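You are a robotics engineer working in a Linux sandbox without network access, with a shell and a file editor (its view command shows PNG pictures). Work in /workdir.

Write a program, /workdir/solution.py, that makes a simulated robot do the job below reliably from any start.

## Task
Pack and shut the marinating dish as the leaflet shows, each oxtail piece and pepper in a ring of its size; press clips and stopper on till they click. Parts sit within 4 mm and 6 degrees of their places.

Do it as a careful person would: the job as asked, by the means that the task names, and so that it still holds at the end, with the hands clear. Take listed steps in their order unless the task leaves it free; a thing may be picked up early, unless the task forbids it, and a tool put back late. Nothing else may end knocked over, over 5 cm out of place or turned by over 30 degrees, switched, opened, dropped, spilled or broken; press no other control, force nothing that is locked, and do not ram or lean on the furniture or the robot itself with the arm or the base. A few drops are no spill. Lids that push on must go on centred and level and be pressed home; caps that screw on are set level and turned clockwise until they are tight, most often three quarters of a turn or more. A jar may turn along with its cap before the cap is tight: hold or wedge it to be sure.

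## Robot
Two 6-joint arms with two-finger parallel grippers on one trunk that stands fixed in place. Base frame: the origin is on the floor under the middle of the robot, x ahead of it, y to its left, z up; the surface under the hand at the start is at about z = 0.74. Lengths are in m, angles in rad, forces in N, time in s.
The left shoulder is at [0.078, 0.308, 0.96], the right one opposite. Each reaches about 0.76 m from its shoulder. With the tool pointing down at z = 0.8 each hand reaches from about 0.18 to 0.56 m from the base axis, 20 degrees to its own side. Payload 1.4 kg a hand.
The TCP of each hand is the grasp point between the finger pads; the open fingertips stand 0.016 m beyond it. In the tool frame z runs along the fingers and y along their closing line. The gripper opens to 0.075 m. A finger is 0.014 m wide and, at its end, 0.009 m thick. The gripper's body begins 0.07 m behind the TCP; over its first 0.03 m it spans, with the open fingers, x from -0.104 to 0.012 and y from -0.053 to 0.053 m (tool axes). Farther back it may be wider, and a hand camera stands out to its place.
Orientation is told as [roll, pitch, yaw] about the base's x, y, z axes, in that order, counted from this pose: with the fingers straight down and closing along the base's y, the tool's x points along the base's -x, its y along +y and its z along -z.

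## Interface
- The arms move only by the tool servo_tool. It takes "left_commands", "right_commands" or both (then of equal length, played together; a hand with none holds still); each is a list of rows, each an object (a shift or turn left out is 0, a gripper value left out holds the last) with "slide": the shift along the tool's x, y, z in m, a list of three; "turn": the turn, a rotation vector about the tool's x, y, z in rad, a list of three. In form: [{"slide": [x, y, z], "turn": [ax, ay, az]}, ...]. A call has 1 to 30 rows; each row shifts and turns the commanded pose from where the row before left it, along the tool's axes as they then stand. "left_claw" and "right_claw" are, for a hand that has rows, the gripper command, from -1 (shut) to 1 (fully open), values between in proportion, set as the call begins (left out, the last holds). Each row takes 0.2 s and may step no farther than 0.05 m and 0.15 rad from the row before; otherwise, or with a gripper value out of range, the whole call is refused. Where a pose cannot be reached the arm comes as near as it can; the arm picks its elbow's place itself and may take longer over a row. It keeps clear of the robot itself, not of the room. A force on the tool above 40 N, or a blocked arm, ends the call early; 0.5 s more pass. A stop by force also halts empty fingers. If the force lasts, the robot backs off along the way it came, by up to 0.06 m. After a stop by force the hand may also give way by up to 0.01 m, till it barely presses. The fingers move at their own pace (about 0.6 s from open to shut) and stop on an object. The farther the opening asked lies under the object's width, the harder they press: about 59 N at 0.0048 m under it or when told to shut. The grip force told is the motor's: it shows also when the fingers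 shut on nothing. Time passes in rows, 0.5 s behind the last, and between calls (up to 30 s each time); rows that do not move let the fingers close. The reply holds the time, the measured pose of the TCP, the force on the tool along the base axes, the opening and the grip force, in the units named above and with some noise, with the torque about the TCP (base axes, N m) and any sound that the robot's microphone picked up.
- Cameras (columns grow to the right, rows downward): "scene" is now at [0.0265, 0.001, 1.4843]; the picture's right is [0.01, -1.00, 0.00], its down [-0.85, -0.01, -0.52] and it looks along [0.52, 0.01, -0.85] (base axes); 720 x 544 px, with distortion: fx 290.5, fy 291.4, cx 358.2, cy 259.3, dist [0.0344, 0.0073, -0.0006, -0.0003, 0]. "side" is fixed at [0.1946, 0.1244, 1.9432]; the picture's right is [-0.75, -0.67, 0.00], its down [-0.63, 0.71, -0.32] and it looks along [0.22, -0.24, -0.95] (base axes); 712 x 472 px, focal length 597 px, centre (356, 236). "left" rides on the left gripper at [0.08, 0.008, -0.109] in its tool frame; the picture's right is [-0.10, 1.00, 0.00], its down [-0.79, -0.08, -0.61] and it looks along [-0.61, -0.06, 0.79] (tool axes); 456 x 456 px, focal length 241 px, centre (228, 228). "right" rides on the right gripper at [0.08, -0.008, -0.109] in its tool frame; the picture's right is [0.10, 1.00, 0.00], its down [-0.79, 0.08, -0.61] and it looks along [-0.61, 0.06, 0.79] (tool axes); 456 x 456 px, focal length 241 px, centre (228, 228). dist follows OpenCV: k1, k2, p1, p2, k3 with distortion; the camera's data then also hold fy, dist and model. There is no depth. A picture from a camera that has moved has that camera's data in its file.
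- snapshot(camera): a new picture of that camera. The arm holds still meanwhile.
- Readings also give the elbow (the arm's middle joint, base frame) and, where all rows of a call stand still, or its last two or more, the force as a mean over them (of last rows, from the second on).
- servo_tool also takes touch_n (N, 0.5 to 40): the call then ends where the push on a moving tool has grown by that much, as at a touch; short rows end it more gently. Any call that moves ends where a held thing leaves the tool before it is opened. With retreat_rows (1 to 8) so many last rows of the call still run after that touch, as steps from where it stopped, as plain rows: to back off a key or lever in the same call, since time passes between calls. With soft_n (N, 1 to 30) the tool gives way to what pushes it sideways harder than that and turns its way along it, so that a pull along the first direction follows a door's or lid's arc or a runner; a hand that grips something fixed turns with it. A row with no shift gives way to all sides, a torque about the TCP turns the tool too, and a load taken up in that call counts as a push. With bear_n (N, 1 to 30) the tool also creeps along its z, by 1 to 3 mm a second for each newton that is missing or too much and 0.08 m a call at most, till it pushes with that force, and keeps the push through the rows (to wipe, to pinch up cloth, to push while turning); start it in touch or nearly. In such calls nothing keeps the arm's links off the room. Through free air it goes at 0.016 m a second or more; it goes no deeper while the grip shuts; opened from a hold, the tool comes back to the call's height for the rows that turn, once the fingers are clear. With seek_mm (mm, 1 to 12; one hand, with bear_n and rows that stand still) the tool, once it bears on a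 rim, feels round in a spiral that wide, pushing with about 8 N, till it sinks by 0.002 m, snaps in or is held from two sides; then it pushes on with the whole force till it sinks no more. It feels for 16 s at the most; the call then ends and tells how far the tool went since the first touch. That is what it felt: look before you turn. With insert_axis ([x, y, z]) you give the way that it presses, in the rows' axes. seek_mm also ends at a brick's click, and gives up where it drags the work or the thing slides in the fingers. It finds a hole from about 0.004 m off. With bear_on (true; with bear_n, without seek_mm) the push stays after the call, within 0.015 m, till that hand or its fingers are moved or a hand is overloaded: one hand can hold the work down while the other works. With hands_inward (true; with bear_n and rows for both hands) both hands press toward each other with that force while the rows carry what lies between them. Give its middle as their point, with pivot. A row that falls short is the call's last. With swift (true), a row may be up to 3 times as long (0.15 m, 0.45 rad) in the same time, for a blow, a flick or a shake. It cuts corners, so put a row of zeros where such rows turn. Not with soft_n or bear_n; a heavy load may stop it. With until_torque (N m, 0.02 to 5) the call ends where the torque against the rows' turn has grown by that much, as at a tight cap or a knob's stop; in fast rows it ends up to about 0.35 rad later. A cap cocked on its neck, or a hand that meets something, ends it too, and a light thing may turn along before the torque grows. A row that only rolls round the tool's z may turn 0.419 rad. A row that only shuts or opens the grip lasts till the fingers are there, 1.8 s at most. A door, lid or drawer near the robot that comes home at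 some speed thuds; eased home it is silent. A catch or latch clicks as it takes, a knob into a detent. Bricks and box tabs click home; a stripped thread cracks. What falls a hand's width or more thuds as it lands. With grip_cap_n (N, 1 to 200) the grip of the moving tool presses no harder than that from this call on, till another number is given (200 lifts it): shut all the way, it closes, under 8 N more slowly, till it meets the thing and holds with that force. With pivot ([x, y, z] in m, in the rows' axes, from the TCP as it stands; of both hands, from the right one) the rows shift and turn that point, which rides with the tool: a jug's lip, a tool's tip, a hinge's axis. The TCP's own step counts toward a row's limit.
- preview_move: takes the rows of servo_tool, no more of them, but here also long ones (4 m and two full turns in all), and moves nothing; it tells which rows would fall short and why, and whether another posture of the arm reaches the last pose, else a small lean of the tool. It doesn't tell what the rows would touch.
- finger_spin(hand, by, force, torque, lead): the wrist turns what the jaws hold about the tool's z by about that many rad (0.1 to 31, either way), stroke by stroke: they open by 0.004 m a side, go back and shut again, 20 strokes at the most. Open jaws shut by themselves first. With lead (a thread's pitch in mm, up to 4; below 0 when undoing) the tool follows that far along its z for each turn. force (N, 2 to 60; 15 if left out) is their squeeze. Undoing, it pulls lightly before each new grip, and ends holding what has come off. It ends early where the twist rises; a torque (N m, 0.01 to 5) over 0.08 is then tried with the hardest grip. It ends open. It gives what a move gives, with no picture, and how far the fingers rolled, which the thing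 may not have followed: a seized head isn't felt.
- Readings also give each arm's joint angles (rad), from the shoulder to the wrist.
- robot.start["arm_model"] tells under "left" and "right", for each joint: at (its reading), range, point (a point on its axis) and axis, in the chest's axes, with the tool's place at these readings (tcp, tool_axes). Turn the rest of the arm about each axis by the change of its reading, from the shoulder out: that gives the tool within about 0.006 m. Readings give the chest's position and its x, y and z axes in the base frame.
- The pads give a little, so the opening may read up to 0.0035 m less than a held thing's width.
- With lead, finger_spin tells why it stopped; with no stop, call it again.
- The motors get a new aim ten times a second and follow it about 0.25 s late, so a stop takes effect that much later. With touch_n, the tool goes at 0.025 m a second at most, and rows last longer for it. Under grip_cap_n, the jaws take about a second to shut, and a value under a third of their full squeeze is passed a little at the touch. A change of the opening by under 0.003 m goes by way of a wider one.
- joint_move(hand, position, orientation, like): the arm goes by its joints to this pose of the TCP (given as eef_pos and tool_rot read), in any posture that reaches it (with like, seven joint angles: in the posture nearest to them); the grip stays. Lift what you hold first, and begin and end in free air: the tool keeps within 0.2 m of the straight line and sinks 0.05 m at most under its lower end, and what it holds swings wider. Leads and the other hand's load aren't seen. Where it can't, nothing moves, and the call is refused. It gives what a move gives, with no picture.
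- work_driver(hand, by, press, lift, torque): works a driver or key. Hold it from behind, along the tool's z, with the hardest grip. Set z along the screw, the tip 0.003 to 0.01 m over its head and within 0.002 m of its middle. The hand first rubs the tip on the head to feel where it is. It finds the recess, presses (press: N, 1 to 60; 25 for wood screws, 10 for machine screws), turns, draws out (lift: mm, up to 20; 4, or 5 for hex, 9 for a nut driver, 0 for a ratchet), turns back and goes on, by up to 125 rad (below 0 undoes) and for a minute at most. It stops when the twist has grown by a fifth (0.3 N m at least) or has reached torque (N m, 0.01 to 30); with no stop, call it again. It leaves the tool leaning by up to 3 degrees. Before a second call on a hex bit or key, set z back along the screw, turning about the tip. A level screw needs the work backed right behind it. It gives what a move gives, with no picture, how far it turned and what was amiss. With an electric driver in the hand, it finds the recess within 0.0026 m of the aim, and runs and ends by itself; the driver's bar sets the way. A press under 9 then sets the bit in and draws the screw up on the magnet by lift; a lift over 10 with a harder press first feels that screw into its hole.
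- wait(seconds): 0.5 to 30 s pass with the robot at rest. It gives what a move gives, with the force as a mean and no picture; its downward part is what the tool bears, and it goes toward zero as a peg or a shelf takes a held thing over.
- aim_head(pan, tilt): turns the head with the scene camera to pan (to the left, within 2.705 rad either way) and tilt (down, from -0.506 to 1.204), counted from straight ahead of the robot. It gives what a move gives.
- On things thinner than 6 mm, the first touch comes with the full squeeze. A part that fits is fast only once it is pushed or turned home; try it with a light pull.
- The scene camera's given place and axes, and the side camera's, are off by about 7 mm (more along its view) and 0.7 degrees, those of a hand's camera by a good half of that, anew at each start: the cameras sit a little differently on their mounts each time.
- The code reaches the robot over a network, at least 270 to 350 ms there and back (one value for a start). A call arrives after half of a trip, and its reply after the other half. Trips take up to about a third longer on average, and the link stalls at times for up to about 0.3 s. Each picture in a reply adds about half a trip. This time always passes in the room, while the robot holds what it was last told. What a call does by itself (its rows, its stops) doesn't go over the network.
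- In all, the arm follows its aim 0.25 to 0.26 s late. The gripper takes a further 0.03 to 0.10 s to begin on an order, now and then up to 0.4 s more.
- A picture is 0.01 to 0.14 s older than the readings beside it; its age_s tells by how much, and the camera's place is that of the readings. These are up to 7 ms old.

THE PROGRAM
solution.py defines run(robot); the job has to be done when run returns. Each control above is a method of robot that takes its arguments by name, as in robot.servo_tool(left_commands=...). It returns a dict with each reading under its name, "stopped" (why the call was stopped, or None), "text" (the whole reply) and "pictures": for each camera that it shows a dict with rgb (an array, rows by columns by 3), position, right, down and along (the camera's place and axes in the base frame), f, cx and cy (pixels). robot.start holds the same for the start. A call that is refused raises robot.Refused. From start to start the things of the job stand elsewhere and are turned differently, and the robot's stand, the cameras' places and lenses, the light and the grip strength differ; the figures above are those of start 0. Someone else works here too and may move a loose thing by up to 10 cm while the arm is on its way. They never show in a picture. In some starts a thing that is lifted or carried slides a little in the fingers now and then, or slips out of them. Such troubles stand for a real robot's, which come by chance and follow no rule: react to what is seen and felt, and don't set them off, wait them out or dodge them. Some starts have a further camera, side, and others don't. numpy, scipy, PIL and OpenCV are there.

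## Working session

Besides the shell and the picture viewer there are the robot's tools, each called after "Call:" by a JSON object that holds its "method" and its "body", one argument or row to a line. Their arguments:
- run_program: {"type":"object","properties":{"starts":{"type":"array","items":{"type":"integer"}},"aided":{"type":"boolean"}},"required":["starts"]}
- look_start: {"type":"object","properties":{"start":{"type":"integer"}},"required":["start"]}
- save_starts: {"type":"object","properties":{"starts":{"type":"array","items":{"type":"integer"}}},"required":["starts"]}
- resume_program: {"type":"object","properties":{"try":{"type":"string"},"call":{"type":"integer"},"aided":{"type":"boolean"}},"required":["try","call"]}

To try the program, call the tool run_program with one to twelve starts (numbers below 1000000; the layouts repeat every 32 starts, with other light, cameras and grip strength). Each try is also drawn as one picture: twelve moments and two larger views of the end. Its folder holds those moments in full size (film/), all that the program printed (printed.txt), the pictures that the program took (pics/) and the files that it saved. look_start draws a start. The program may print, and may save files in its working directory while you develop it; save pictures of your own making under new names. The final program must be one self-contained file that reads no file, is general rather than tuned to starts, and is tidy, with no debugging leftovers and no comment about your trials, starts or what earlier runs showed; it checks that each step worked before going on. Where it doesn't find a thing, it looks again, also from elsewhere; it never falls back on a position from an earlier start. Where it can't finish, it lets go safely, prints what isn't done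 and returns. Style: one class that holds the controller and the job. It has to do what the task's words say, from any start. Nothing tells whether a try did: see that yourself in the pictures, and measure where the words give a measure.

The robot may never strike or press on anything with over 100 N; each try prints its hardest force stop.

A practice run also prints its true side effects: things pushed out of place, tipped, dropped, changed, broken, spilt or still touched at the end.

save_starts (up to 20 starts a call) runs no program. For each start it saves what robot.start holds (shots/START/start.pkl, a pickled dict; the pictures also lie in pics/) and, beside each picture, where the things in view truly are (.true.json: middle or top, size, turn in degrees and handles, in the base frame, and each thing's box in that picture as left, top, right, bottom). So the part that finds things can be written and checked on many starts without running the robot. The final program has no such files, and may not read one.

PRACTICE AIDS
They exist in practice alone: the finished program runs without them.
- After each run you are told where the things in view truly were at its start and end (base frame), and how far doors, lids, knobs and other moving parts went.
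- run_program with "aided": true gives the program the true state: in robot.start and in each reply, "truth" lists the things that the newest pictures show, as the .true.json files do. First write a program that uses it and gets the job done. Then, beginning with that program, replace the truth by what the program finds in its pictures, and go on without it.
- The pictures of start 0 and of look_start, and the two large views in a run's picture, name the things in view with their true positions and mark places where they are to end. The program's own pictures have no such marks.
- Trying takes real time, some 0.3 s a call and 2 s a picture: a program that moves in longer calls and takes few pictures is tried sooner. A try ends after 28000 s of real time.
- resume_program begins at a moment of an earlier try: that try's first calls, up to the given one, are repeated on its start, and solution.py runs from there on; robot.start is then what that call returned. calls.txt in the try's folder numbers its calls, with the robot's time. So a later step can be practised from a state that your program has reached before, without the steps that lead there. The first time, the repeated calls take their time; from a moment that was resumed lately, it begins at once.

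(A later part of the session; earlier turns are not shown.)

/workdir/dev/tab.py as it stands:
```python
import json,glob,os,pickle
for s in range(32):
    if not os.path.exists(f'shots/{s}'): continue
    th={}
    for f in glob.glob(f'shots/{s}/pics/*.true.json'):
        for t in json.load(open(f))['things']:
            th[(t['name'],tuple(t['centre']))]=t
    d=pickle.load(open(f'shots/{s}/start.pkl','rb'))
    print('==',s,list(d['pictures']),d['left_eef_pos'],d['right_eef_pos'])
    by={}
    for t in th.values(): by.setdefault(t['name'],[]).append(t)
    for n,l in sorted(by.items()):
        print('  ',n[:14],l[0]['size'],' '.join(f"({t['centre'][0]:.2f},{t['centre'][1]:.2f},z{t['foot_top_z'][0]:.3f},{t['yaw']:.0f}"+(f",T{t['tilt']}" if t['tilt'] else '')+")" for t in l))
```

View /workdir/dev/img/leaf.png

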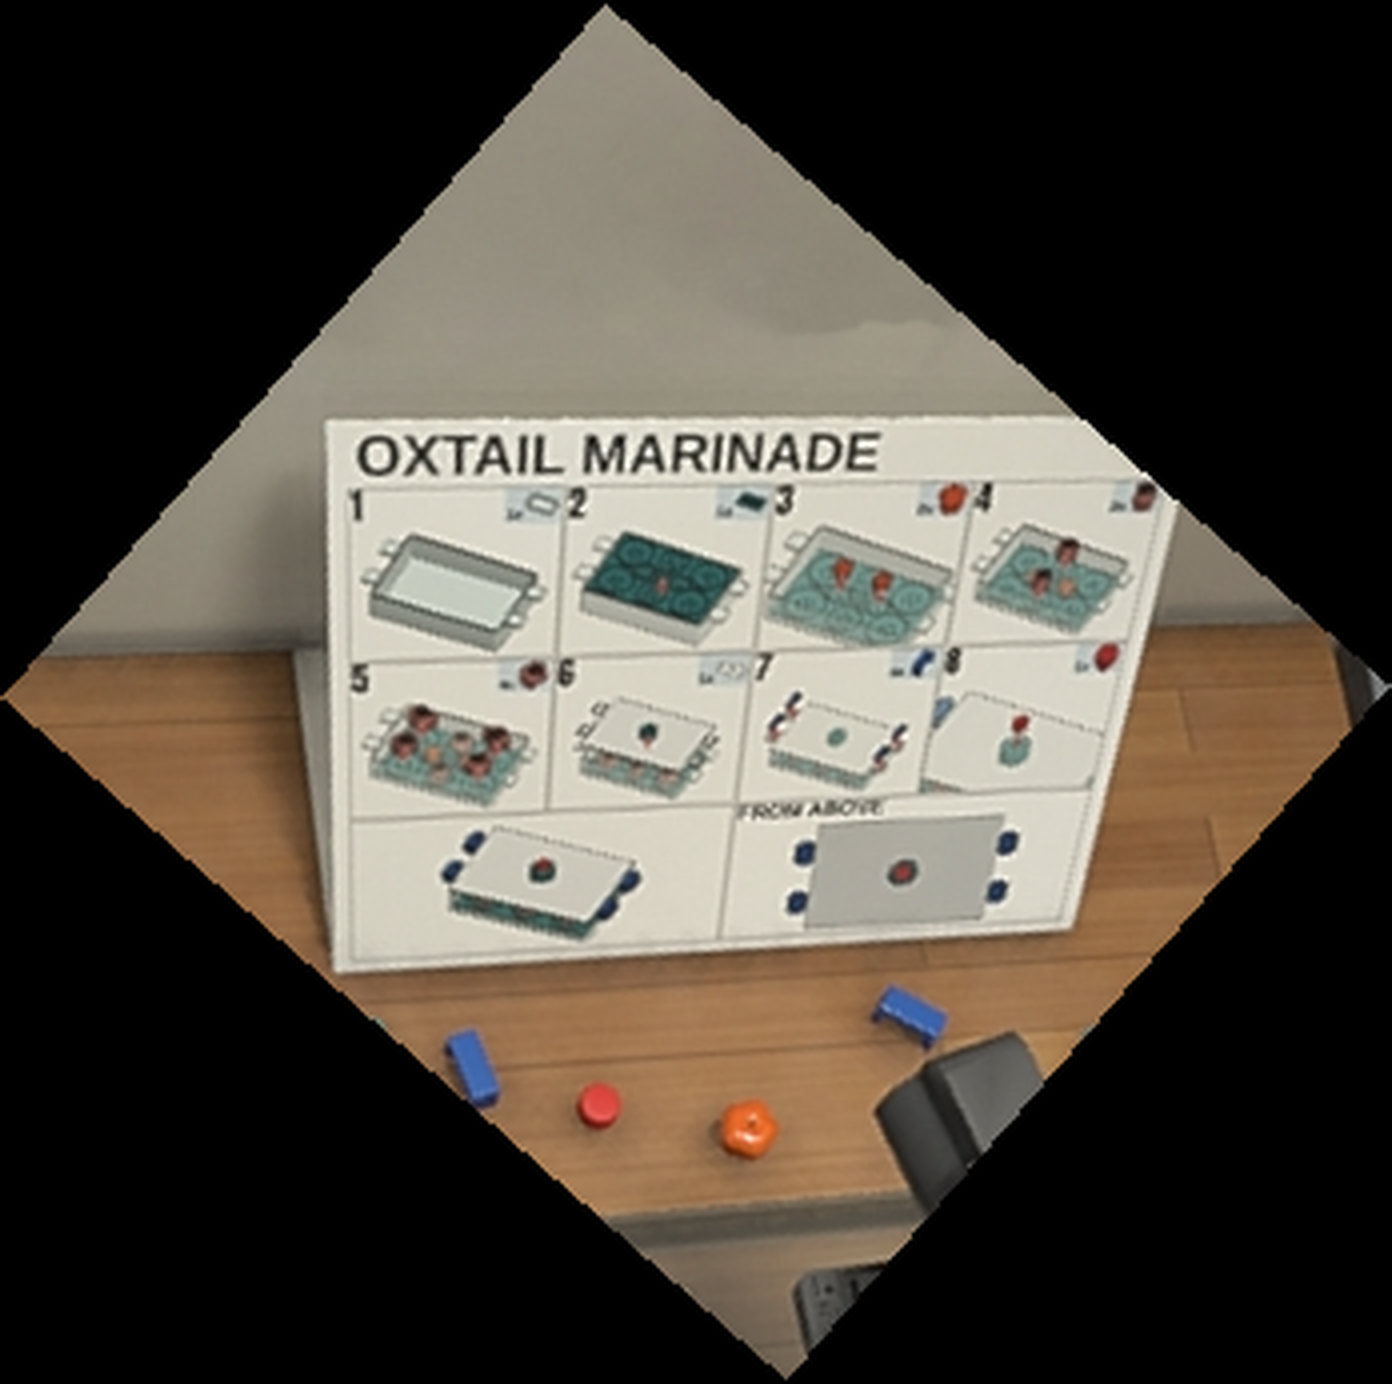

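Call:
{"method": "save_starts", "body": {
  "starts": [20,21,22,23,24,25,26,27,28,29,30,31]
}}

```text
shots/20: start.pkl, pics/000_scene.true.json, pics/000_right.true.json, pics/000_left.true.json, pics/000_side.true.json
shots/21: start.pkl, pics/000_scene.true.json, pics/000_right.true.json, pics/000_left.true.json, pics/000_side.true.json
shots/22: start.pkl, pics/000_scene.true.json, pics/000_right.true.json, pics/000_left.true.json, pics/000_side.true.json
shots/23: start.pkl, pics/000_scene.true.json, pics/000_right.true.json, pics/000_left.true.json, pics/000_side.true.json
shots/24: start.pkl, pics/000_scene.true.json, pics/000_right.true.json, pics/000_left.true.json, pics/000_side.true.json
shots/25: start.pkl, pics/000_scene.true.json, pics/000_right.true.json, pics/000_left.true.json, pics/000_side.true.json
shots/26: start.pkl, pics/000_scene.true.json, pics/000_right.true.json, pics/000_left.true.json, pics/000_side.true.json
shots/27: start.pkl, pics/000_scene.true.json, pics/000_right.true.json, pics/000_left.true.json, pics/000_side.true.json
shots/28: start.pkl, pics/000_scene.true.json, pics/000_right.true.json, pics/000_left.true.json, pics/000_side.true.json
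shots/29: start.pkl, pics/000_scene.true.json, pics/000_right.true.json, pics/000_left.true.json, pics/000_side.true.json
shots/30: start.pkl, pics/000_scene.true.json, pics/000_right.true.json, pics/000_left.true.json, pics/000_side.true.json
shots/31: start.pkl, pics/000_scene.true.json, pics/000_right.true.json, pics/000_left.true.json, pics/000_side.true.json
```

```bash
cd /workdir; cat > solution.py <<'E'
import numpy as np, time, os, sys, pickle
from scipy.spatial.transform import Rotation as Rot
R0=np.diag([-1.,1,-1])
def Rof(rpy): return Rot.from_euler('xyz',rpy).as_matrix()@R0
def run(robot):
    print(os.getcwd(), sys.version, os.listdir('.'), dir(robot))
    st=robot.start
    print(st.keys())
    print(st.get('truth'))
    p=np.array(st['right_eef_pos']); R=Rof(st['right_tool_rot'])
    def go(p,R,pt,Rt,**kw):
        d=pt-p; rv=Rot.from_matrix(R.T@Rt).as_rotvec()
        n=int(max(np.linalg.norm(d)/0.04,np.linalg.norm(rv)/0.14))+1
        rows=[];Rc=R
        for i in range(n):
            rows.append({'slide':(Rc.T@d/n).tolist(),'turn':(rv/n).tolist()})
            Rc=Rc@Rot.from_rotvec(rv/n).as_matrix()
        t=time.time()
        r=robot.servo_tool(right_commands=rows,**kw)
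        print('real',time.time()-t,n,pt,list(r['pictures']))
        print(r['text'])
        return r
    for pt,rpy in [((0.42,-0.2,0.97),(0,0.0,0)),((0.55,-0.2,0.92),(0,-0.6,0)),((0.55,-0.2,0.92),(0,0.0,0)),((0.45,-0.2,0.87),(0,0.0,0)),((0.45,-0.2,0.87),(0,0.3,0)),((0.45,-0.45,0.87),(0,0.0,0))]:
        pt=np.array(pt);Rt=Rof(rpy)
        r=go(p,R,pt,Rt); p,R=pt,Rt
        t=time.time()
        r=robot.snapshot(camera='right')
        print('snap',time.time()-t,list(r['pictures']),r['text'], r.keys())
    r=robot.preview_move(right_commands=[{'slide':[-0.3,0,0]}])
    print(r)
    r=robot.snapshot(camera='scene')
E
```

```text
(no output)
```

Call:
{"method": "run_program", "body": {
  "starts": [0],
  "aided": true
}}

```text
start 0: the program ran to its end; ended at 14 s after 14 calls; force stops 0; side effects: none; picture: runs/005_start0/film.png
truly, at the start (base frame, m): marinating dish middle [0.455, -0.2, 0.77], turned -90.0 degrees; marinating rack middle [0.595, 0.096, 0.761], turned -89.0 degrees; large curried oxtail piece middle [0.376, 0.154, 0.761], turned -94.0 degrees; large curried oxtail piece middle [0.451, 0.09, 0.761], turned -4.0 degrees; large curried oxtail piece middle [0.383, 0.016, 0.761], turned 63.0 degrees; large curried oxtail piece middle [0.55, 0.271, 0.757], turned -155.0 degrees; small curried oxtail piece middle [0.452, 0.267, 0.757], turned 131.0 degrees; small curried oxtail piece middle [0.451, 0.015, 0.761], turned -4.0 degrees; scotch bonnet pepper middle [0.59, -0.207, 0.756], turned 70.0 degrees; scotch bonnet pepper middle [0.339, -0.146, 0.756], turned -174.0 degrees; marinating lid middle [0.499, -0.497, 0.757], turned 14.0 degrees; lid clip middle [0.65, -0.311, 0.751], turned -35.0 degrees; lid clip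 middle [0.348, -0.234, 0.751], turned -4.0 degrees; lid clip middle [0.637, -0.065, 0.751], turned -76.0 degrees; lid clip middle [0.575, -0.306, 0.751], turned -75.0 degrees; vent stopper middle [0.609, -0.128, 0.752], turned 82.0 degrees
truly, at the end (base frame, m): marinating dish middle [0.455, -0.2, 0.77], turned -90.0 degrees; marinating rack middle [0.595, 0.096, 0.761], turned -89.0 degrees; large curried oxtail piece middle [0.376, 0.154, 0.761], turned -94.0 degrees; large curried oxtail piece middle [0.451, 0.09, 0.761], turned -4.0 degrees; large curried oxtail piece middle [0.383, 0.016, 0.761], turned 63.0 degrees; large curried oxtail piece middle [0.55, 0.271, 0.757], turned -155.0 degrees; small curried oxtail piece middle [0.452, 0.267, 0.757], turned 131.0 degrees; small curried oxtail piece middle [0.451, 0.015, 0.761], turned -4.0 degrees; scotch bonnet pepper middle [0.59, -0.207, 0.756], turned 70.0 degrees; scotch bonnet pepper middle [0.339, -0.146, 0.756], turned -174.0 degrees; marinating lid middle [0.499, -0.497, 0.757], turned 14.0 degrees; lid clip middle [0.65, -0.311, 0.751], turned -35.0 degrees; lid clip middle [0.348, -0.234, 0.751], turned -4.0 degrees; lid clip middle [0.637, -0.065, 0.751], turned -76.0 degrees; lid clip middle [0.575, -0.306, 0.751], turned -75.0 degrees; vent stopper middle [0.609, -0.128, 0.752], turned 82.0 degrees
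rt by 0.203 m and 0.0 rad; no clear posture reaches the last pose from here)", 'truth': [{'name': 'marinating dish', 'centre': [0.455, -0.2, 0.77], 'size': [0.306, 0.164, 0.06], 'yaw': -90.0, 'tilt': 0, 'foot_top_z': [0.74, 0.8]}, {'name': 'marinating rack', 'centre': [0.595, 0.096, 0.761], 'size': [0.235, 0.149, 0.042], 'yaw': -89.0, 'tilt': 0, 'foot_top_z': [0.74, 0.782]}, {'name': 'large curried oxtail piece', 'centre': [0.376, 0.154, 0.761], 'size': [0.047, 0.056, 0.035], 'yaw': -94.0, 'tilt': 0, 'foot_top_z': [0.744, 0.779]}, {'name': 'large curried oxtail piece', 'centre': [0.451, 0.09, 0.761], 'size': [0.047, 0.056, 0.035], 'yaw': -4.0, 'tilt': 0, 'foot_top_z': [0.744, 0.779]}, {'name': 'large curried oxtail piece', 'centre': [0.383, 0.016, 0.761], 'size': [0.047, 0.056, 0.035], 'yaw': 63.0, 'tilt': 0, 'foot_top_z': [0.744, 0.779]}, {'name': 'large curried oxtail piece', 'centre': [0.55, 0.271, 0.757], 'size': [0.047, 0.056, 0.035], 'yaw': -155.0, 'tilt': 0, 'foot_top_z': [0.74, 0.775]}, {'name': 'small curried oxtail piece', 'centre': [0.452, 0.267, 0.757], 'size': [0.039, 0.043, 0.035], 'yaw': 131.0, 'tilt': 0, 'foot_top_z': [0.74, 0.775]}, {'name': 'small curried oxtail piece', 'centre': [0.451, 0.015, 0.761], 'size': [0.039, 0.043, 0.035], 'yaw': -4.0, 'tilt': 0, 'foot_top_z': [0.744, 0.779]}, {'name': 'scotch bonnet pepper', 'centre': [0.59, -0.207, 0.756], 'size': [0.031, 0.031, 0.032], 'yaw': 70.0, 'tilt': 0, 'foot_top_z': [0.74, 0.772]}, {'name': 'scotch bonnet pepper', 'centre': [0.339, -0.146, 0.756], 'size': [0.031, 0.031, 0.032], 'yaw': -174.0, 'tilt': 0, 'foot_top_z': [0.74, 0.772]}, {'name': 'marinating lid', 'centre': [0.499, -0.497, 0.757], 'size': [0.306, 0.164, 0.034], 'yaw': 14.0, 'tilt': 0, 'foot_top_z': [0.74, 0.774]}, {'name': 'lid clip', 'centre':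 [0.65, -0.311, 0.751], 'size': [0.016, 0.037, 0.023], 'yaw': -35.0, 'tilt': 0, 'foot_top_z': [0.74, 0.763]}, {'name': 'lid clip', 'centre': [0.348, -0.234, 0.751], 'size': [0.016, 0.037, 0.023], 'yaw': -4.0, 'tilt': 0, 'foot_top_z': [0.74, 0.763]}, {'name': 'lid clip', 'centre': [0.637, -0.065, 0.751], 'size': [0.016, 0.037, 0.023], 'yaw': -76.0, 'tilt': 0, 'foot_top_z': [0.74, 0.763]}, {'name': 'lid clip', 'centre': [0.575, -0.306, 0.751], 'size': [0.016, 0.037, 0.023], 'yaw': -75.0, 'tilt': 0, 'foot_top_z': [0.74, 0.763]}, {'name': 'vent stopper', 'centre': [0.609, -0.128, 0.752], 'size': [0.022, 0.022, 0.025], 'yaw': 82.0, 'tilt': 0, 'foot_top_z': [0.74, 0.765]}], 'pictures': {}}
```

```bash
cd /workdir; ls runs/005_start0 runs/005_start0/pics; cat runs/005_start0/calls.txt | cut -c1-200; cut -c1-420 runs/005_start0/printed.txt | grep -v left_ | head -120
```

```text
runs/005_start0:
calls.txt
film
film.png
pics
printed.txt
solution.py

runs/005_start0/pics:
000_left.json
000_left.png
000_right.json
000_right.png
000_scene.json
000_scene.png
000_side.json
000_side.png
002_right.json
002_right.png
004_right.json
004_right.png
007_right.json
007_right.png
009_right.json
009_right.png
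011_right.json
011_right.png
014_right.json
014_right.png
016_scene.json
016_scene.png
1 1.3 s servo_tool
2 1.6 s snapshot
3 3.6 s servo_tool
4 3.9 s snapshot
5 5.8 s servo_tool
6 6.1 s snapshot
7 7.7 s servo_tool
8 8.0 s snapshot
9 9.6 s servo_tool
10 9.9 s snapshot
11 12.3 s servo_tool
12 12.6 s snapshot
13 13.1 s preview_move
14 13.4 s snapshot
/workdir/runs/005_start0 3.13.15 (main, Aug  5 2026, 12:25:43) [GCC 15.3.0] ['.link', 'solution.py', 'printed.txt', 'pics'] ['Refused', '__class__', '__delattr__', '__dict__', '__dir__', '__doc__', '__eq__', '__firstlineno__', '__format__', '__ge__', '__getattr__', '__getattribute__', '__getstate__', '__gt__', '__hash__', '__init__', '__init_subclass__', '__le__', '__lt__', '__module__', '__ne__', '__new__', '__reduc
[{'name': 'marinating dish', 'centre': [0.455, -0.2, 0.77], 'size': [0.306, 0.164, 0.06], 'yaw': -90.0, 'tilt': 0, 'foot_top_z': [0.74, 0.8]}, {'name': 'marinating rack', 'centre': [0.595, 0.096, 0.761], 'size': [0.235, 0.149, 0.042], 'yaw': -89.0, 'tilt': 0, 'foot_top_z': [0.74, 0.782]}, {'name': 'large curried oxtail piece', 'centre': [0.376, 0.154, 0.761], 'size': [0.047, 0.056, 0.035], 'yaw': -94.0, 'tilt': 0, 'f
real 1.1134066581726074 3 [ 0.42 -0.2   0.97] []
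time_s: 1.3
right_eef_pos: [0.421, -0.2, 0.9702]
right_tool_rot: [0.004, -0.01, -0.002]
right_contact_force: [-5.8, -1.1, -2.3]
right_torque: [0.0, -0.06, -0.02]
right_finger_gap: 0.0751
right_finger_force: 0.1
right_joint angles: [0.241, 0.576, 0.0, 1.117, 1.438, 1.569, 0.243]
right_elbow: [0.221, -0.2612, 1.1805]
right joints allow a turn about the tool's z of: [1.745, -2.269]
chest position: [-0.0, 0.0, 0.9599]
chest axes: [[1.0, 0.0, 0.0], [0.0, 1.0, 0.0], [0.0, 0.0, 1.0]]
head pan, tilt: [0.014, 1.023]
snap 1.3802149295806885 ['right'] taken dict_keys(['stopped', 'text', 'taken', 'truth', 'pictures'])
real 1.3910937309265137 5 [ 0.55 -0.2   0.92] []
time_s: 3.6
right_eef_pos: [0.5509, -0.1993, 0.9212]
right_tool_rot: [0.004, -0.6, -0.003]
right_contact_force: [-3.9, 0.3, -0.7]
right_torque: [0.0, 0.06, 0.01]
right_finger_gap: 0.0751
right_finger_force: 0.0
right_joint angles: [0.229, 0.538, 0.0, 1.442, 0.576, 1.698, 0.192]
right_elbow: [0.2115, -0.2641, 1.1869]
right joints allow a turn about the tool's z of: [1.92, -2.269]
chest position: [-0.0, 0.0, 0.9599]
chest axes: [[1.0, 0.0, 0.0], [0.0, 1.0, 0.0], [0.0, 0.0, 1.0]]
head pan, tilt: [0.014, 1.023]
snap 1.250223159790039 ['right'] taken dict_keys(['stopped', 'text', 'taken', 'truth', 'pictures'])
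real 1.125730276107788 5 [ 0.55 -0.2   0.92] []
time_s: 5.8
right_eef_pos: [0.5575, -0.1987, 0.9264]
right_tool_rot: [0.005, -0.251, 0.002]
right_contact_force: [-4.8, 0.1, -0.9]
right_torque: [0.01, -0.14, -0.01]
right_finger_gap: 0.0751
right_finger_force: 0.0
right_joint angles: [0.199, 1.087, 0.0, 0.372, 1.436, 1.614, 0.192]
right_elbow: [0.31, -0.2522, 1.0852]
right hand out of reach, approached as far as the arm can: row 4 (row 4: the arm can't take that pose from this posture; short by 0.001 m and 0.087 rad)
right joints allow a turn about the tool's z of: [1.92, -2.269]
chest position: [-0.0, 0.0, 0.9599]
chest axes: [[1.0, 0.0, 0.0], [0.0, 1.0, 0.0], [0.0, 0.0, 1.0]]
head pan, tilt: [0.014, 1.023]
snap 1.6230809688568115 ['right'] taken dict_keys(['stopped', 'text', 'taken', 'truth', 'pictures'])
real 1.2492327690124512 3 [ 0.45 -0.2   0.87] []
time_s: 7.7
right_eef_pos: [0.4615, -0.2029, 0.849]
right_tool_rot: [-0.003, -0.188, 0.005]
right_contact_force: [4.9, 1.1, -0.3]
right_torque: [0.03, 0.09, -0.02]
right_finger_gap: 0.0751
right_finger_force: 0.0
right_joint angles: [0.232, 0.618, 0.0, 1.524, 0.817, 1.616, 0.223]
right_elbow: [0.2279, -0.2588, 1.1772]
right joints allow a turn about the tool's z of: [1.745, -2.269]
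chest position: [-0.0, 0.0, 0.9599]
chest axes: [[1.0, 0.0, 0.0], [0.0, 1.0, 0.0], [0.0, 0.0, 1.0]]
head pan, tilt: [0.014, 1.023]
snap 1.2710297107696533 ['right'] taken dict_keys(['stopped', 'text', 'taken', 'truth', 'pictures'])
real 1.112661361694336 3 [ 0.45 -0.2   0.87] []
time_s: 9.6
right_eef_pos: [0.4629, -0.1999, 0.852]
right_tool_rot: [0.001, 0.083, 0.002]
right_contact_force: [-6.5, -1.8, -0.1]
right_torque: [-0.02, -0.03, -0.01]
right_finger_gap: 0.0751
right_finger_force: 0.1
right_joint angles: [0.213, 0.904, 0.0, 1.049, 1.271, 1.552, 0.211]
right_elbow: [0.2801, -0.2527, 1.1233]
right joints allow a turn about the tool's z of: [1.92, -2.269]
chest position: [-0.0, 0.0, 0.9599]
chest axes: [[1.0, 0.0, 0.0], [0.0, 1.0, 0.0], [0.0, 0.0, 1.0]]
head pan, tilt: [0.014, 1.023]
snap 1.319805383682251 ['right'] taken dict_keys(['stopped', 'text', 'taken', 'truth', 'pictures'])
real 1.5912892818450928 7 [ 0.45 -0.45  0.87] []
time_s: 12.3
right_eef_pos: [0.4593, -0.4502, 0.8466]
right_tool_rot: [0.003, -0.201, -0.002]
right_contact_force: [3.0, -1.3, 0.0]
right_torque: [-0.01, 0.08, -0.02]
right_finger_gap: 0.0751
right_finger_force: 0.1
right_joint angles: [-0.353, 0.661, 0.0, 1.459, 0.833, 1.499, -0.346]
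right_elbow: [0.2302, -0.36, 1.1703]
right joints allow a turn about the tool's z of: [2.443, -1.745]
chest position: [-0.0, 0.0, 0.9599]
chest axes: [[1.0, 0.0, 0.0], [0.0, 1.0, 0.0], [0.0, 0.0, 1.0]]
head pan, tilt: [0.014, 1.023]
snap 1.6038048267364502 ['right'] taken dict_keys(['stopped', 'text', 'taken', 'truth', 'pictures'])
{'stopped': None, 'text': "right hand would fall short: row 1 (row 1: the arm can't take that pose from this posture; short by 0.203 m and 0.0 rad; no clear posture reaches the last pose from here)", 'right hand would fall short': "row 1 (row 1: the arm can't take that pose from this posture; short by 0.203 m and 0.0 rad; no clear posture reaches the last pose from here)", 'truth': [{'name': 'marinating dish', 'centr
```

View /workdir/runs/005_start0/film.png

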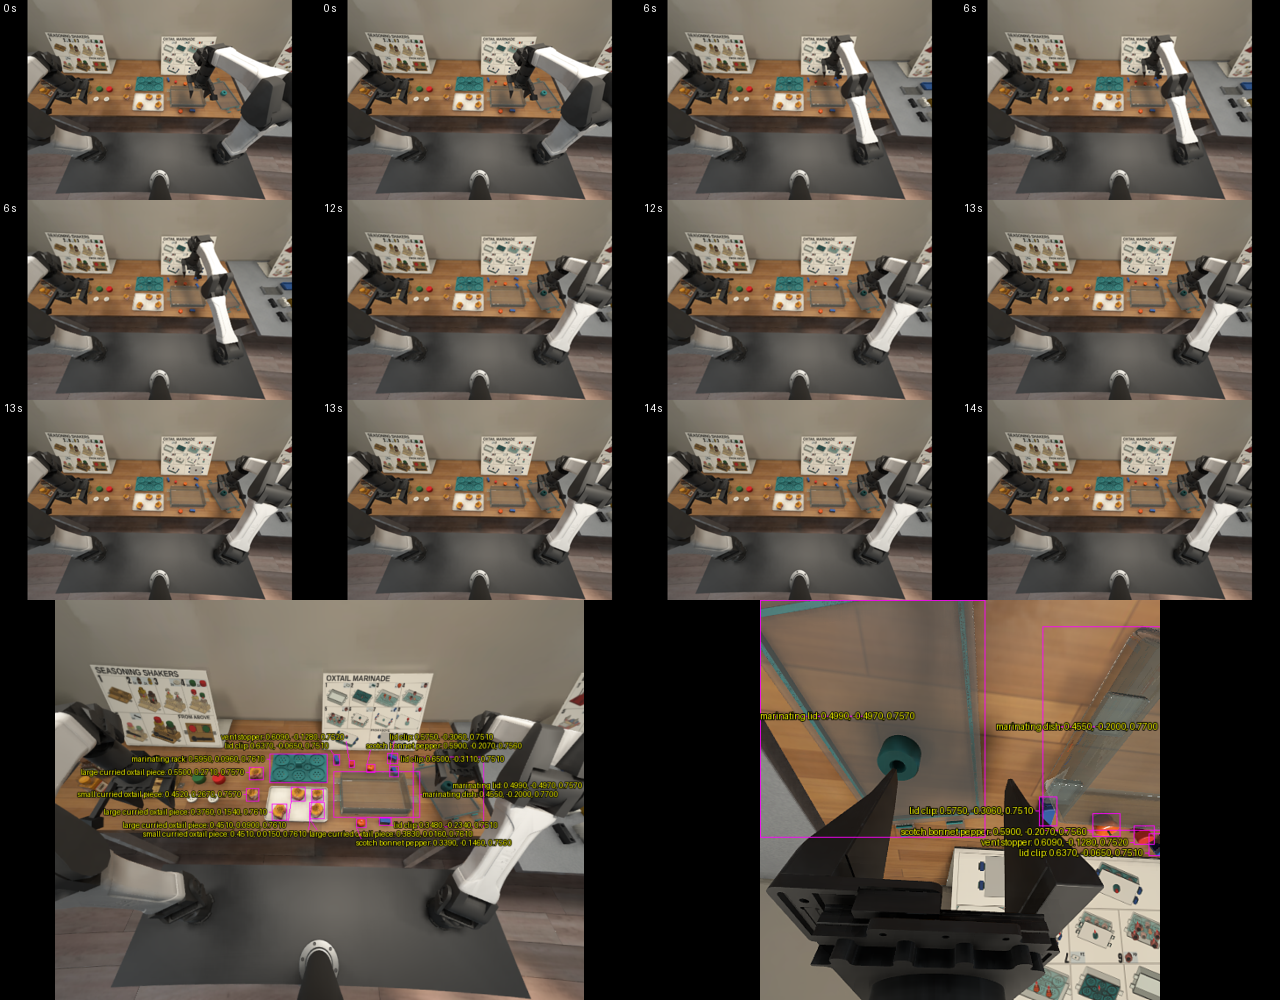

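```bash
cd /workdir; cat > dev/mont.py <<'E'
import sys
from PIL import Image, ImageDraw
# usage: mont.py out cols scale [crop=l,t,r,b] [rot] files...
out=sys.argv[1]; cols=int(sys.argv[2]); sc=float(sys.argv[3]); fs=sys.argv[4:]
crop=None; rot=False
while fs[0].startswith('crop=') or fs[0]=='rot':
    if fs[0]=='rot': rot=True
    else: crop=tuple(int(v) for v in fs[0][5:].split(','))
    fs=fs[1:]
ims=[]
for f in fs:
    im=Image.open(f).convert('RGB')
    if crop: im=im.crop(crop)
    if rot: im=im.rotate(180)
    im=im.resize((int(im.width*sc),int(im.height*sc)),Image.LANCZOS if sc<1 else Image.BICUBIC)
    d=ImageDraw.Draw(im); n='/'.join(f.split('/')[-3::2]) if f.count('/')>2 else f.split('/')[-1]
    d.rectangle((0,0,6*len(n)+4,12),fill='black'); d.text((2,0),n,fill='yellow')
    ims.append(im)
w=max(i.width for i in ims);h=max(i.height for i in ims)
rows=(len(ims)+cols-1)//cols
M=Image.new('RGB',(w*cols,h*rows))
for k,i in enumerate(ims): M.paste(i,((k%cols)*w,(k//cols)*h))
M.save(out)
E
P=runs/005_start0/pics; python3 dev/mont.py dev/img/m.png 2 1.6 $P/004_right.png $P/009_right.png $P/011_right.png $P/014_right.png; python3 dev/tab.py | sed -n '/== 20/,$p' | grep -E "==|dis|lid \[|rac" | cut -c1-110
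```

```text
== 20 ['scene', 'right', 'left', 'side'] [0.2891, 0.1671, 0.9903] [0.3134, -0.115, 0.9692]
   marinating dis [0.306, 0.164, 0.06] (0.37,-0.10,z0.740,-94)
   marinating lid [0.306, 0.164, 0.034] (0.39,-0.39,z0.740,-1)
   marinating rac [0.235, 0.149, 0.042] (0.58,0.25,z0.740,-95)
== 21 ['scene', 'right', 'left', 'side'] [0.3274, 0.2142, 0.97] [0.3219, -0.0884, 0.969]
   marinating dis [0.306, 0.164, 0.06] (0.29,-0.10,z0.740,-90)
   marinating lid [0.306, 0.164, 0.034] (0.32,-0.46,z0.740,113)
   marinating rac [0.235, 0.149, 0.042] (0.45,0.20,z0.740,-90)
== 22 ['scene', 'right', 'left', 'side'] [0.2996, 0.3933, 0.9683] [0.3175, -0.2364, 1.0051]
   marinating dis [0.306, 0.164, 0.06] (0.46,-0.20,z0.740,-90)
   marinating lid [0.306, 0.164, 0.034] (0.52,-0.52,z0.740,-4)
   marinating rac [0.235, 0.149, 0.042] (0.67,0.19,z0.740,116)
== 23 ['scene', 'right', 'left', 'side'] [0.2985, 0.1493, 1.0264] [0.2689, -0.4544, 0.9686]
   marinating dis [0.306, 0.164, 0.06] (0.38,-0.09,z0.740,-93)
   marinating lid [0.306, 0.164, 0.034] (0.45,-0.41,z0.740,179)
   marinating rac [0.235, 0.149, 0.042] (0.61,0.27,z0.740,-13)
== 24 ['scene', 'right', 'left', 'side'] [0.3006, 0.1482, 0.9689] [0.2671, -0.4508, 0.9673]
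   marinating dis [0.306, 0.164, 0.06] (0.34,-0.09,z0.740,-86)
   marinating lid [0.306, 0.164, 0.034] (0.41,-0.38,z0.740,179)
   marinating rac [0.235, 0.149, 0.042] (0.60,0.23,z0.740,-147)
== 25 ['scene', 'right', 'left', 'side'] [0.268, 0.0503, 0.9701] [0.3265, -0.2234, 0.9694]
   marinating dis [0.306, 0.164, 0.06] (0.35,-0.20,z0.740,-90)
   marinating lid [0.306, 0.164, 0.034] (0.39,-0.53,z0.740,159)
   marinating rac [0.235, 0.149, 0.042] (0.58,0.12,z0.740,-167)
== 26 ['scene', 'right', 'left', 'side'] [0.3223, 0.0914, 0.9695] [0.3201, -0.2308, 0.9694]
   marinating dis [0.306, 0.164, 0.06] (0.35,-0.15,z0.740,-90)
   marinating lid [0.306, 0.164, 0.034] (0.40,-0.52,z0.740,-50)
   marinating rac [0.235, 0.149, 0.042] (0.54,0.26,z0.740,-32)
== 27 ['scene', 'right', 'left', 'side'] [0.3228, 0.0859, 0.9689] [0.3189, -0.2341, 0.9691]
   marinating dis [0.306, 0.164, 0.06] (0.41,-0.20,z0.740,-90)
   marinating lid [0.306, 0.164, 0.034] (0.46,-0.47,z0.740,6)
   marinating rac [0.235, 0.149, 0.042] (0.60,0.12,z0.740,-90)
== 28 ['scene', 'right', 'left', 'side'] [0.2716, 0.0389, 0.9695] [0.3177, -0.2336, 1.0234]
   marinating dis [0.306, 0.164, 0.06] (0.41,-0.23,z0.740,-87)
   marinating lid [0.306, 0.164, 0.034] (0.45,-0.57,z0.740,-19)
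   marinating rac [0.235, 0.149, 0.042] (0.64,0.16,z0.740,147)
== 29 ['scene', 'right', 'left', 'side'] [0.2529, 0.1056, 1.0216] [0.298, -0.1511, 1.0079]
   marinating dis [0.306, 0.164, 0.06] (0.35,-0.09,z0.740,-89)
   marinating lid [0.306, 0.164, 0.034] (0.40,-0.47,z0.740,-138)
   marinating rac [0.235, 0.149, 0.042] (0.57,0.31,z0.740,169)
== 30 ['scene', 'right', 'left', 'side'] [0.3059, 0.1372, 0.97] [0.3121, -0.1212, 0.9704]
   marinating dis [0.306, 0.164, 0.06] (0.28,-0.17,z0.740,-75)
   marinating lid [0.306, 0.164, 0.034] (0.35,-0.53,z0.740,129)
   marinating rac [0.235, 0.149, 0.042] (0.54,0.23,z0.740,82)
== 31 ['scene', 'right', 'left', 'side'] [0.2977, 0.3992, 0.9939] [0.302, -0.254, 1.0259]
   marinating dis [0.306, 0.164, 0.06] (0.41,-0.20,z0.740,-90)
   marinating lid [0.306, 0.164, 0.034] (0.45,-0.48,z0.740,-179)
   marinating rac [0.235, 0.149, 0.042] (0.62,0.17,z0.740,99)
```

View /workdir/dev/img/m.png

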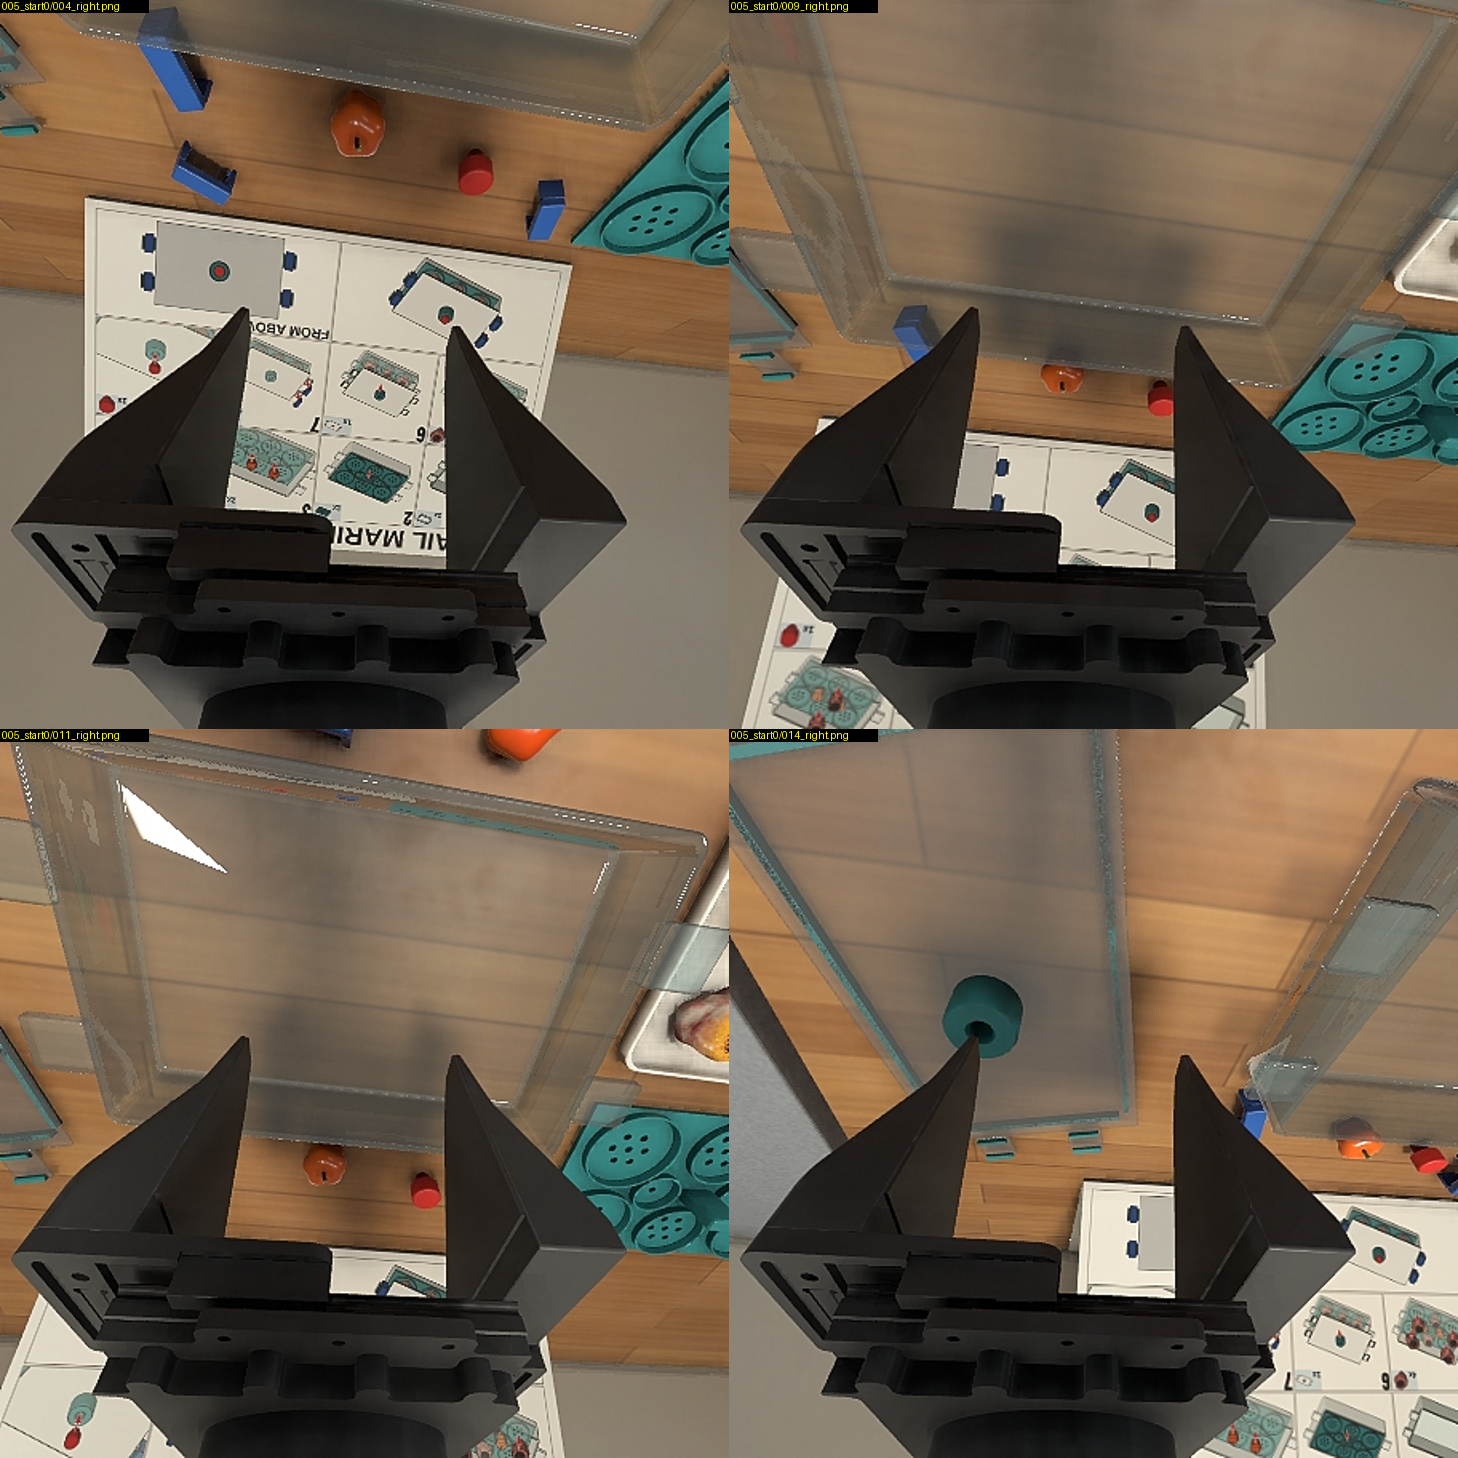

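```bash
cd /workdir; cat > dev/kin0.py <<'E'
import pickle,numpy as np
from scipy.spatial.transform import Rotation as Rot
np.set_printoptions(precision=4,suppress=True,linewidth=160)
def zero(m):
    # bring the model to zero readings
    at=np.array(m['at']);P=np.array(m['point']);A=np.array(m['axis']);tcp=np.array(m['tcp']);T=np.array(m['tool_axes']).T
    for j in range(7):
        if j==2: continue
        a=A[j]/np.linalg.norm(A[j]);R=Rot.from_rotvec(-a*at[j]).as_matrix()
        for k in range(j+1,7):
            P[k]=P[j]+R@(P[k]-P[j]);A[k]=R@A[k]
        tcp=P[j]+R@(tcp-P[j]);T=R@T
    return P,A,tcp,T
for s in (0,1,9):
    d=pickle.load(open(f'shots/{s}/start.pkl','rb'))
    for h in ('left','right'):
        P,A,tcp,T=zero(d['arm_model'][h])
        print(s,h,tcp, d['chest position'],d['head pan, tilt'])
        if s==0: print(np.c_[P,A]);print(T)
        pic=d['pictures'][h]
        R=Rot.from_euler('xyz',d[h+'_tool_rot']).as_matrix()@np.diag([-1.,1,-1])
        print('   cam',R.T@(pic['position']-np.array(d[h+'_eef_pos'])),R.T@pic['right'],R.T@pic['along'],pic['f'],pic['cx'],pic['cy'],pic.get('dist'))
for s in range(32):
    d=pickle.load(open(f'shots/{s}/start.pkl','rb'))
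    p=d['pictures']
    print(s,[(c[:2],p[c]['rgb'].shape[:2],p[c]['f'],p[c].get('dist',[None])[0]) for c in p], p['scene']['position'])
E
python3 dev/kin0.py | sed 's/np.float64//g'
```

```text
0 left [0.064  0.1337 0.5831] [-0.0, 0.0, 0.9599] [0.014, 1.023]
[[ 0.06    0.3    -0.0409  0.      0.     -1.    ]
 [ 0.08    0.3     0.     -0.0001  1.      0.    ]
 [ 0.08    0.3     0.      0.      0.      0.    ]
 [ 0.08    0.3     0.264  -0.0001  1.      0.    ]
 [ 0.02    0.3     0.509  -0.0001  1.      0.    ]
 [-0.0195  0.3     0.5831 -1.     -0.      0.    ]
 [ 0.02    0.2647  0.5831  0.      1.      0.    ]]
[[ 1.     -0.     -0.    ]
 [-0.     -0.     -1.    ]
 [ 0.0001  1.     -0.    ]]
   cam [ 0.0795  0.0081 -0.1087] [-0.0993  0.995   0.0013] [-0.609  -0.0617  0.7907] 241.1 228.0 228.0 None
0 right [ 0.064  -0.1337  0.583 ] [-0.0, 0.0, 0.9599] [0.014, 1.023]
[[ 0.06   -0.3    -0.0409  0.      0.      1.    ]
 [ 0.08   -0.3    -0.     -0.      1.      0.    ]
 [ 0.08   -0.3    -0.      0.      0.      0.    ]
 [ 0.08   -0.2999  0.264  -0.      1.      0.    ]
 [ 0.02   -0.2999  0.509  -0.      1.     -0.    ]
 [-0.0195 -0.3     0.583   1.     -0.     -0.0001]
 [ 0.02   -0.2647  0.583   0.0001  1.      0.0001]]
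[[ 1.     -0.0001  0.0001]
 [-0.0001  0.0001  1.    ]
 [-0.0002 -1.      0.0001]]
   cam [ 0.0803 -0.0089 -0.1102] [0.0963 0.9953 0.001 ] [-0.61    0.0582  0.7903] 241.1 228.0 228.0 None
1 left [0.0641 0.1337 0.5829] [-0.0001, 0.0002, 0.9598] [-0.035, 1.059]
   cam [ 0.0805  0.0083 -0.1087] [-0.0967  0.9953  0.0029] [-0.608  -0.0614  0.7915] 241.1 228.0 228.0 None
1 right [ 0.064  -0.1337  0.583 ] [-0.0001, 0.0002, 0.9598] [-0.035, 1.059]
   cam [ 0.0791 -0.0075 -0.1102] [0.0994 0.995  0.003 ] [-0.6074  0.0583  0.7922] 241.1 228.0 228.0 None
9 left [0.064  0.1337 0.5829] [0.0, -0.0, 0.96] [0.035, 1.063]
   cam [ 0.0804  0.0085 -0.1085] [-0.0972  0.9952  0.0012] [-0.608  -0.0603  0.7916] 241.1 228.0 228.0 None
9 right [ 0.064  -0.1337  0.583 ] [0.0, -0.0, 0.96] [0.035, 1.063]
   cam [ 0.0789 -0.0072 -0.1102] [0.0969 0.9953 0.0002] [-0.6091  0.0592  0.7909] 241.1 228.0 228.0 None
0 [('sc', (544, 720), 290.5, (0.0344)), ('ri', (456, 456), 241.1, None), ('le', (456, 456), 241.1, None), ('si', (472, 712), 596.7, None)] [0.0265 0.001  1.4843]
1 [('sc', (544, 720), 355.5, (0.0344)), ('ri', (456, 456), 241.1, None), ('le', (456, 456), 241.1, None), ('si', (472, 712), 575.1, None)] [ 0.0238 -0.0024  1.4817]
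2 [('sc', (544, 720), 317.1, (0.0344)), ('ri', (456, 456), 241.1, None), ('le', (456, 456), 241.1, None), ('si', (472, 712), 623.6, None)] [ 0.0143 -0.0201  1.4761]
3 [('sc', (544, 720), 286.0, (0.0344)), ('ri', (456, 456), 241.1, None), ('le', (456, 456), 241.1, None), ('si', (472, 712), 549.8, None)] [0.0234 0.0074 1.4816]
4 [('sc', (544, 720), 355.3, (0.0344)), ('ri', (456, 456), 241.1, None), ('le', (456, 456), 241.1, None), ('si', (472, 712), 648.4, None)] [ 0.0234 -0.0126  1.4823]
5 [('sc', (544, 720), 305.4, (0.0344)), ('ri', (456, 456), 241.1, None), ('le', (456, 456), 241.1, None), ('si', (472, 712), 546.9, None)] [ 0.0169 -0.0181  1.4777]
6 [('sc', (544, 720), 340.4, (0.0344)), ('ri', (456, 456), 241.1, None), ('le', (456, 456), 241.1, None), ('si', (472, 712), 575.3, None)] [ 0.0177 -0.0165  1.478 ]
7 [('sc', (544, 720), 381.2, (0.0344)), ('ri', (456, 456), 241.1, None), ('le', (456, 456), 241.1, None), ('si', (472, 712), 600.9, None)] [ 0.0295 -0.015   1.4892]
8 [('sc', (544, 720), 350.0, (0.0344)), ('ri', (456, 456), 241.1, None), ('le', (456, 456), 241.1, None), ('si', (472, 712), 584.8, None)] [0.0241 0.     1.4819]
9 [('sc', (544, 720), 274.2, (0.0344)), ('ri', (456, 456), 241.1, None), ('le', (456, 456), 241.1, None), ('si', (472, 712), 648.4, None)] [0.0236 0.0024 1.4813]
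10 [('sc', (544, 720), 304.2, (0.0344)), ('ri', (456, 456), 241.1, None), ('le', (456, 456), 241.1, None), ('si', (472, 712), 524.3, None)] [ 0.0235 -0.0109  1.482 ]
11 [('sc', (544, 720), 290.4, (0.0344)), ('ri', (456, 456), 241.1, None), ('le', (456, 456), 241.1, None), ('si', (472, 712), 584.5, None)] [0.0203 0.005  1.4785]
12 [('sc', (544, 720), 297.3, (0.0344)), ('ri', (456, 456), 241.1, None), ('le', (456, 456), 241.1, None), ('si', (472, 712), 562.6, None)] [ 0.0162 -0.0115  1.4759]
13 [('sc', (544, 720), 288.1, (0.0344)), ('ri', (456, 456), 241.1, None), ('le', (456, 456), 241.1, None), ('si', (472, 712), 640.3, None)] [ 0.0205 -0.0105  1.4794]
14 [('sc', (544, 720), 347.6, (0.0344)), ('ri', (456, 456), 241.1, None), ('le', (456, 456), 241.1, None), ('si', (472, 712), 648.4, None)] [ 0.0205 -0.017   1.4805]
15 [('sc', (544, 720), 344.3, (0.0344)), ('ri', (456, 456), 241.1, None), ('le', (456, 456), 241.1, None), ('si', (472, 712), 622.5, None)] [ 0.027  -0.0004  1.4848]
16 [('sc', (544, 720), 372.5, (0.0344)), ('ri', (456, 456), 241.1, None), ('le', (456, 456), 241.1, None), ('si', (472, 712), 648.4, None)] [ 0.0212 -0.0091  1.4797]
17 [('sc', (544, 720), 346.1, (0.0344)), ('ri', (456, 456), 241.1, None), ('le', (456, 456), 241.1, None), ('si', (472, 712), 606.9, None)] [ 0.0292 -0.0067  1.4875]
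18 [('sc', (544, 720), 275.6, (0.0344)), ('ri', (456, 456), 241.1, None), ('le', (456, 456), 241.1, None), ('si', (472, 712), 648.4, None)] [ 0.0291 -0.0195  1.4898]
19 [('sc', (544, 720), 370.2, (0.0344)), ('ri', (456, 456), 241.1, None), ('le', (456, 456), 241.1, None), ('si', (472, 712), 484.9, None)] [ 0.0199 -0.0116  1.479 ]
20 [('sc', (544, 720), 284.7, (0.0344)), ('ri', (456, 456), 241.1, None), ('le', (456, 456), 241.1, None), ('si', (472, 712), 533.5, None)] [ 0.0213 -0.0066  1.4796]
21 [('sc', (544, 720), 379.8, (0.0344)), ('ri', (456, 456), 241.1, None), ('le', (456, 456), 241.1, None), ('si', (472, 712), 557.3, None)] [ 0.0191 -0.0143  1.4786]
22 [('sc', (544, 720), 302.0, (0.0344)), ('ri', (456, 456), 241.1, None), ('le', (456, 456), 241.1, None), ('si', (472, 712), 594.8, None)] [ 0.0257 -0.0099  1.4841]
23 [('sc', (544, 720), 328.6, (0.0344)), ('ri', (456, 456), 241.1, None), ('le', (456, 456), 241.1, None), ('si', (472, 712), 484.9, None)] [ 0.0224 -0.0029  1.4804]
24 [('sc', (544, 720), 337.5, (0.0344)), ('ri', (456, 456), 241.1, None), ('le', (456, 456), 241.1, None), ('si', (472, 712), 505.0, None)] [ 0.0193 -0.0036  1.4777]
25 [('sc', (544, 720), 273.7, (0.0344)), ('ri', (456, 456), 241.1, None), ('le', (456, 456), 241.1, None), ('si', (472, 712), 618.0, None)] [0.0224 0.0043 1.4804]
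26 [('sc', (544, 720), 301.3, (0.0344)), ('ri', (456, 456), 241.1, None), ('le', (456, 456), 241.1, None), ('si', (472, 712), 616.9, None)] [ 0.0226 -0.0068  1.4808]
27 [('sc', (544, 720), 334.3, (0.0344)), ('ri', (456, 456), 241.1, None), ('le', (456, 456), 241.1, None), ('si', (472, 712), 648.4, None)] [ 0.0222 -0.0193  1.4826]
28 [('sc', (544, 720), 363.9, (0.0344)), ('ri', (456, 456), 241.1, None), ('le', (456, 456), 241.1, None), ('si', (472, 712), 543.0, None)] [ 0.0249 -0.0046  1.4828]
29 [('sc', (544, 720), 276.1, (0.0344)), ('ri', (456, 456), 241.1, None), ('le', (456, 456), 241.1, None), ('si', (472, 712), 648.4, None)] [ 0.0202 -0.0082  1.4788]
30 [('sc', (544, 720), 357.0, (0.0344)), ('ri', (456, 456), 241.1, None), ('le', (456, 456), 241.1, None), ('si', (472, 712), 646.0, None)] [0.0202 0.0045 1.4785]
31 [('sc', (544, 720), 352.4, (0.0344)), ('ri', (456, 456), 241.1, None), ('le', (456, 456), 241.1, None), ('si', (472, 712), 582.4, None)] [ 0.0181 -0.0157  1.4782]
```

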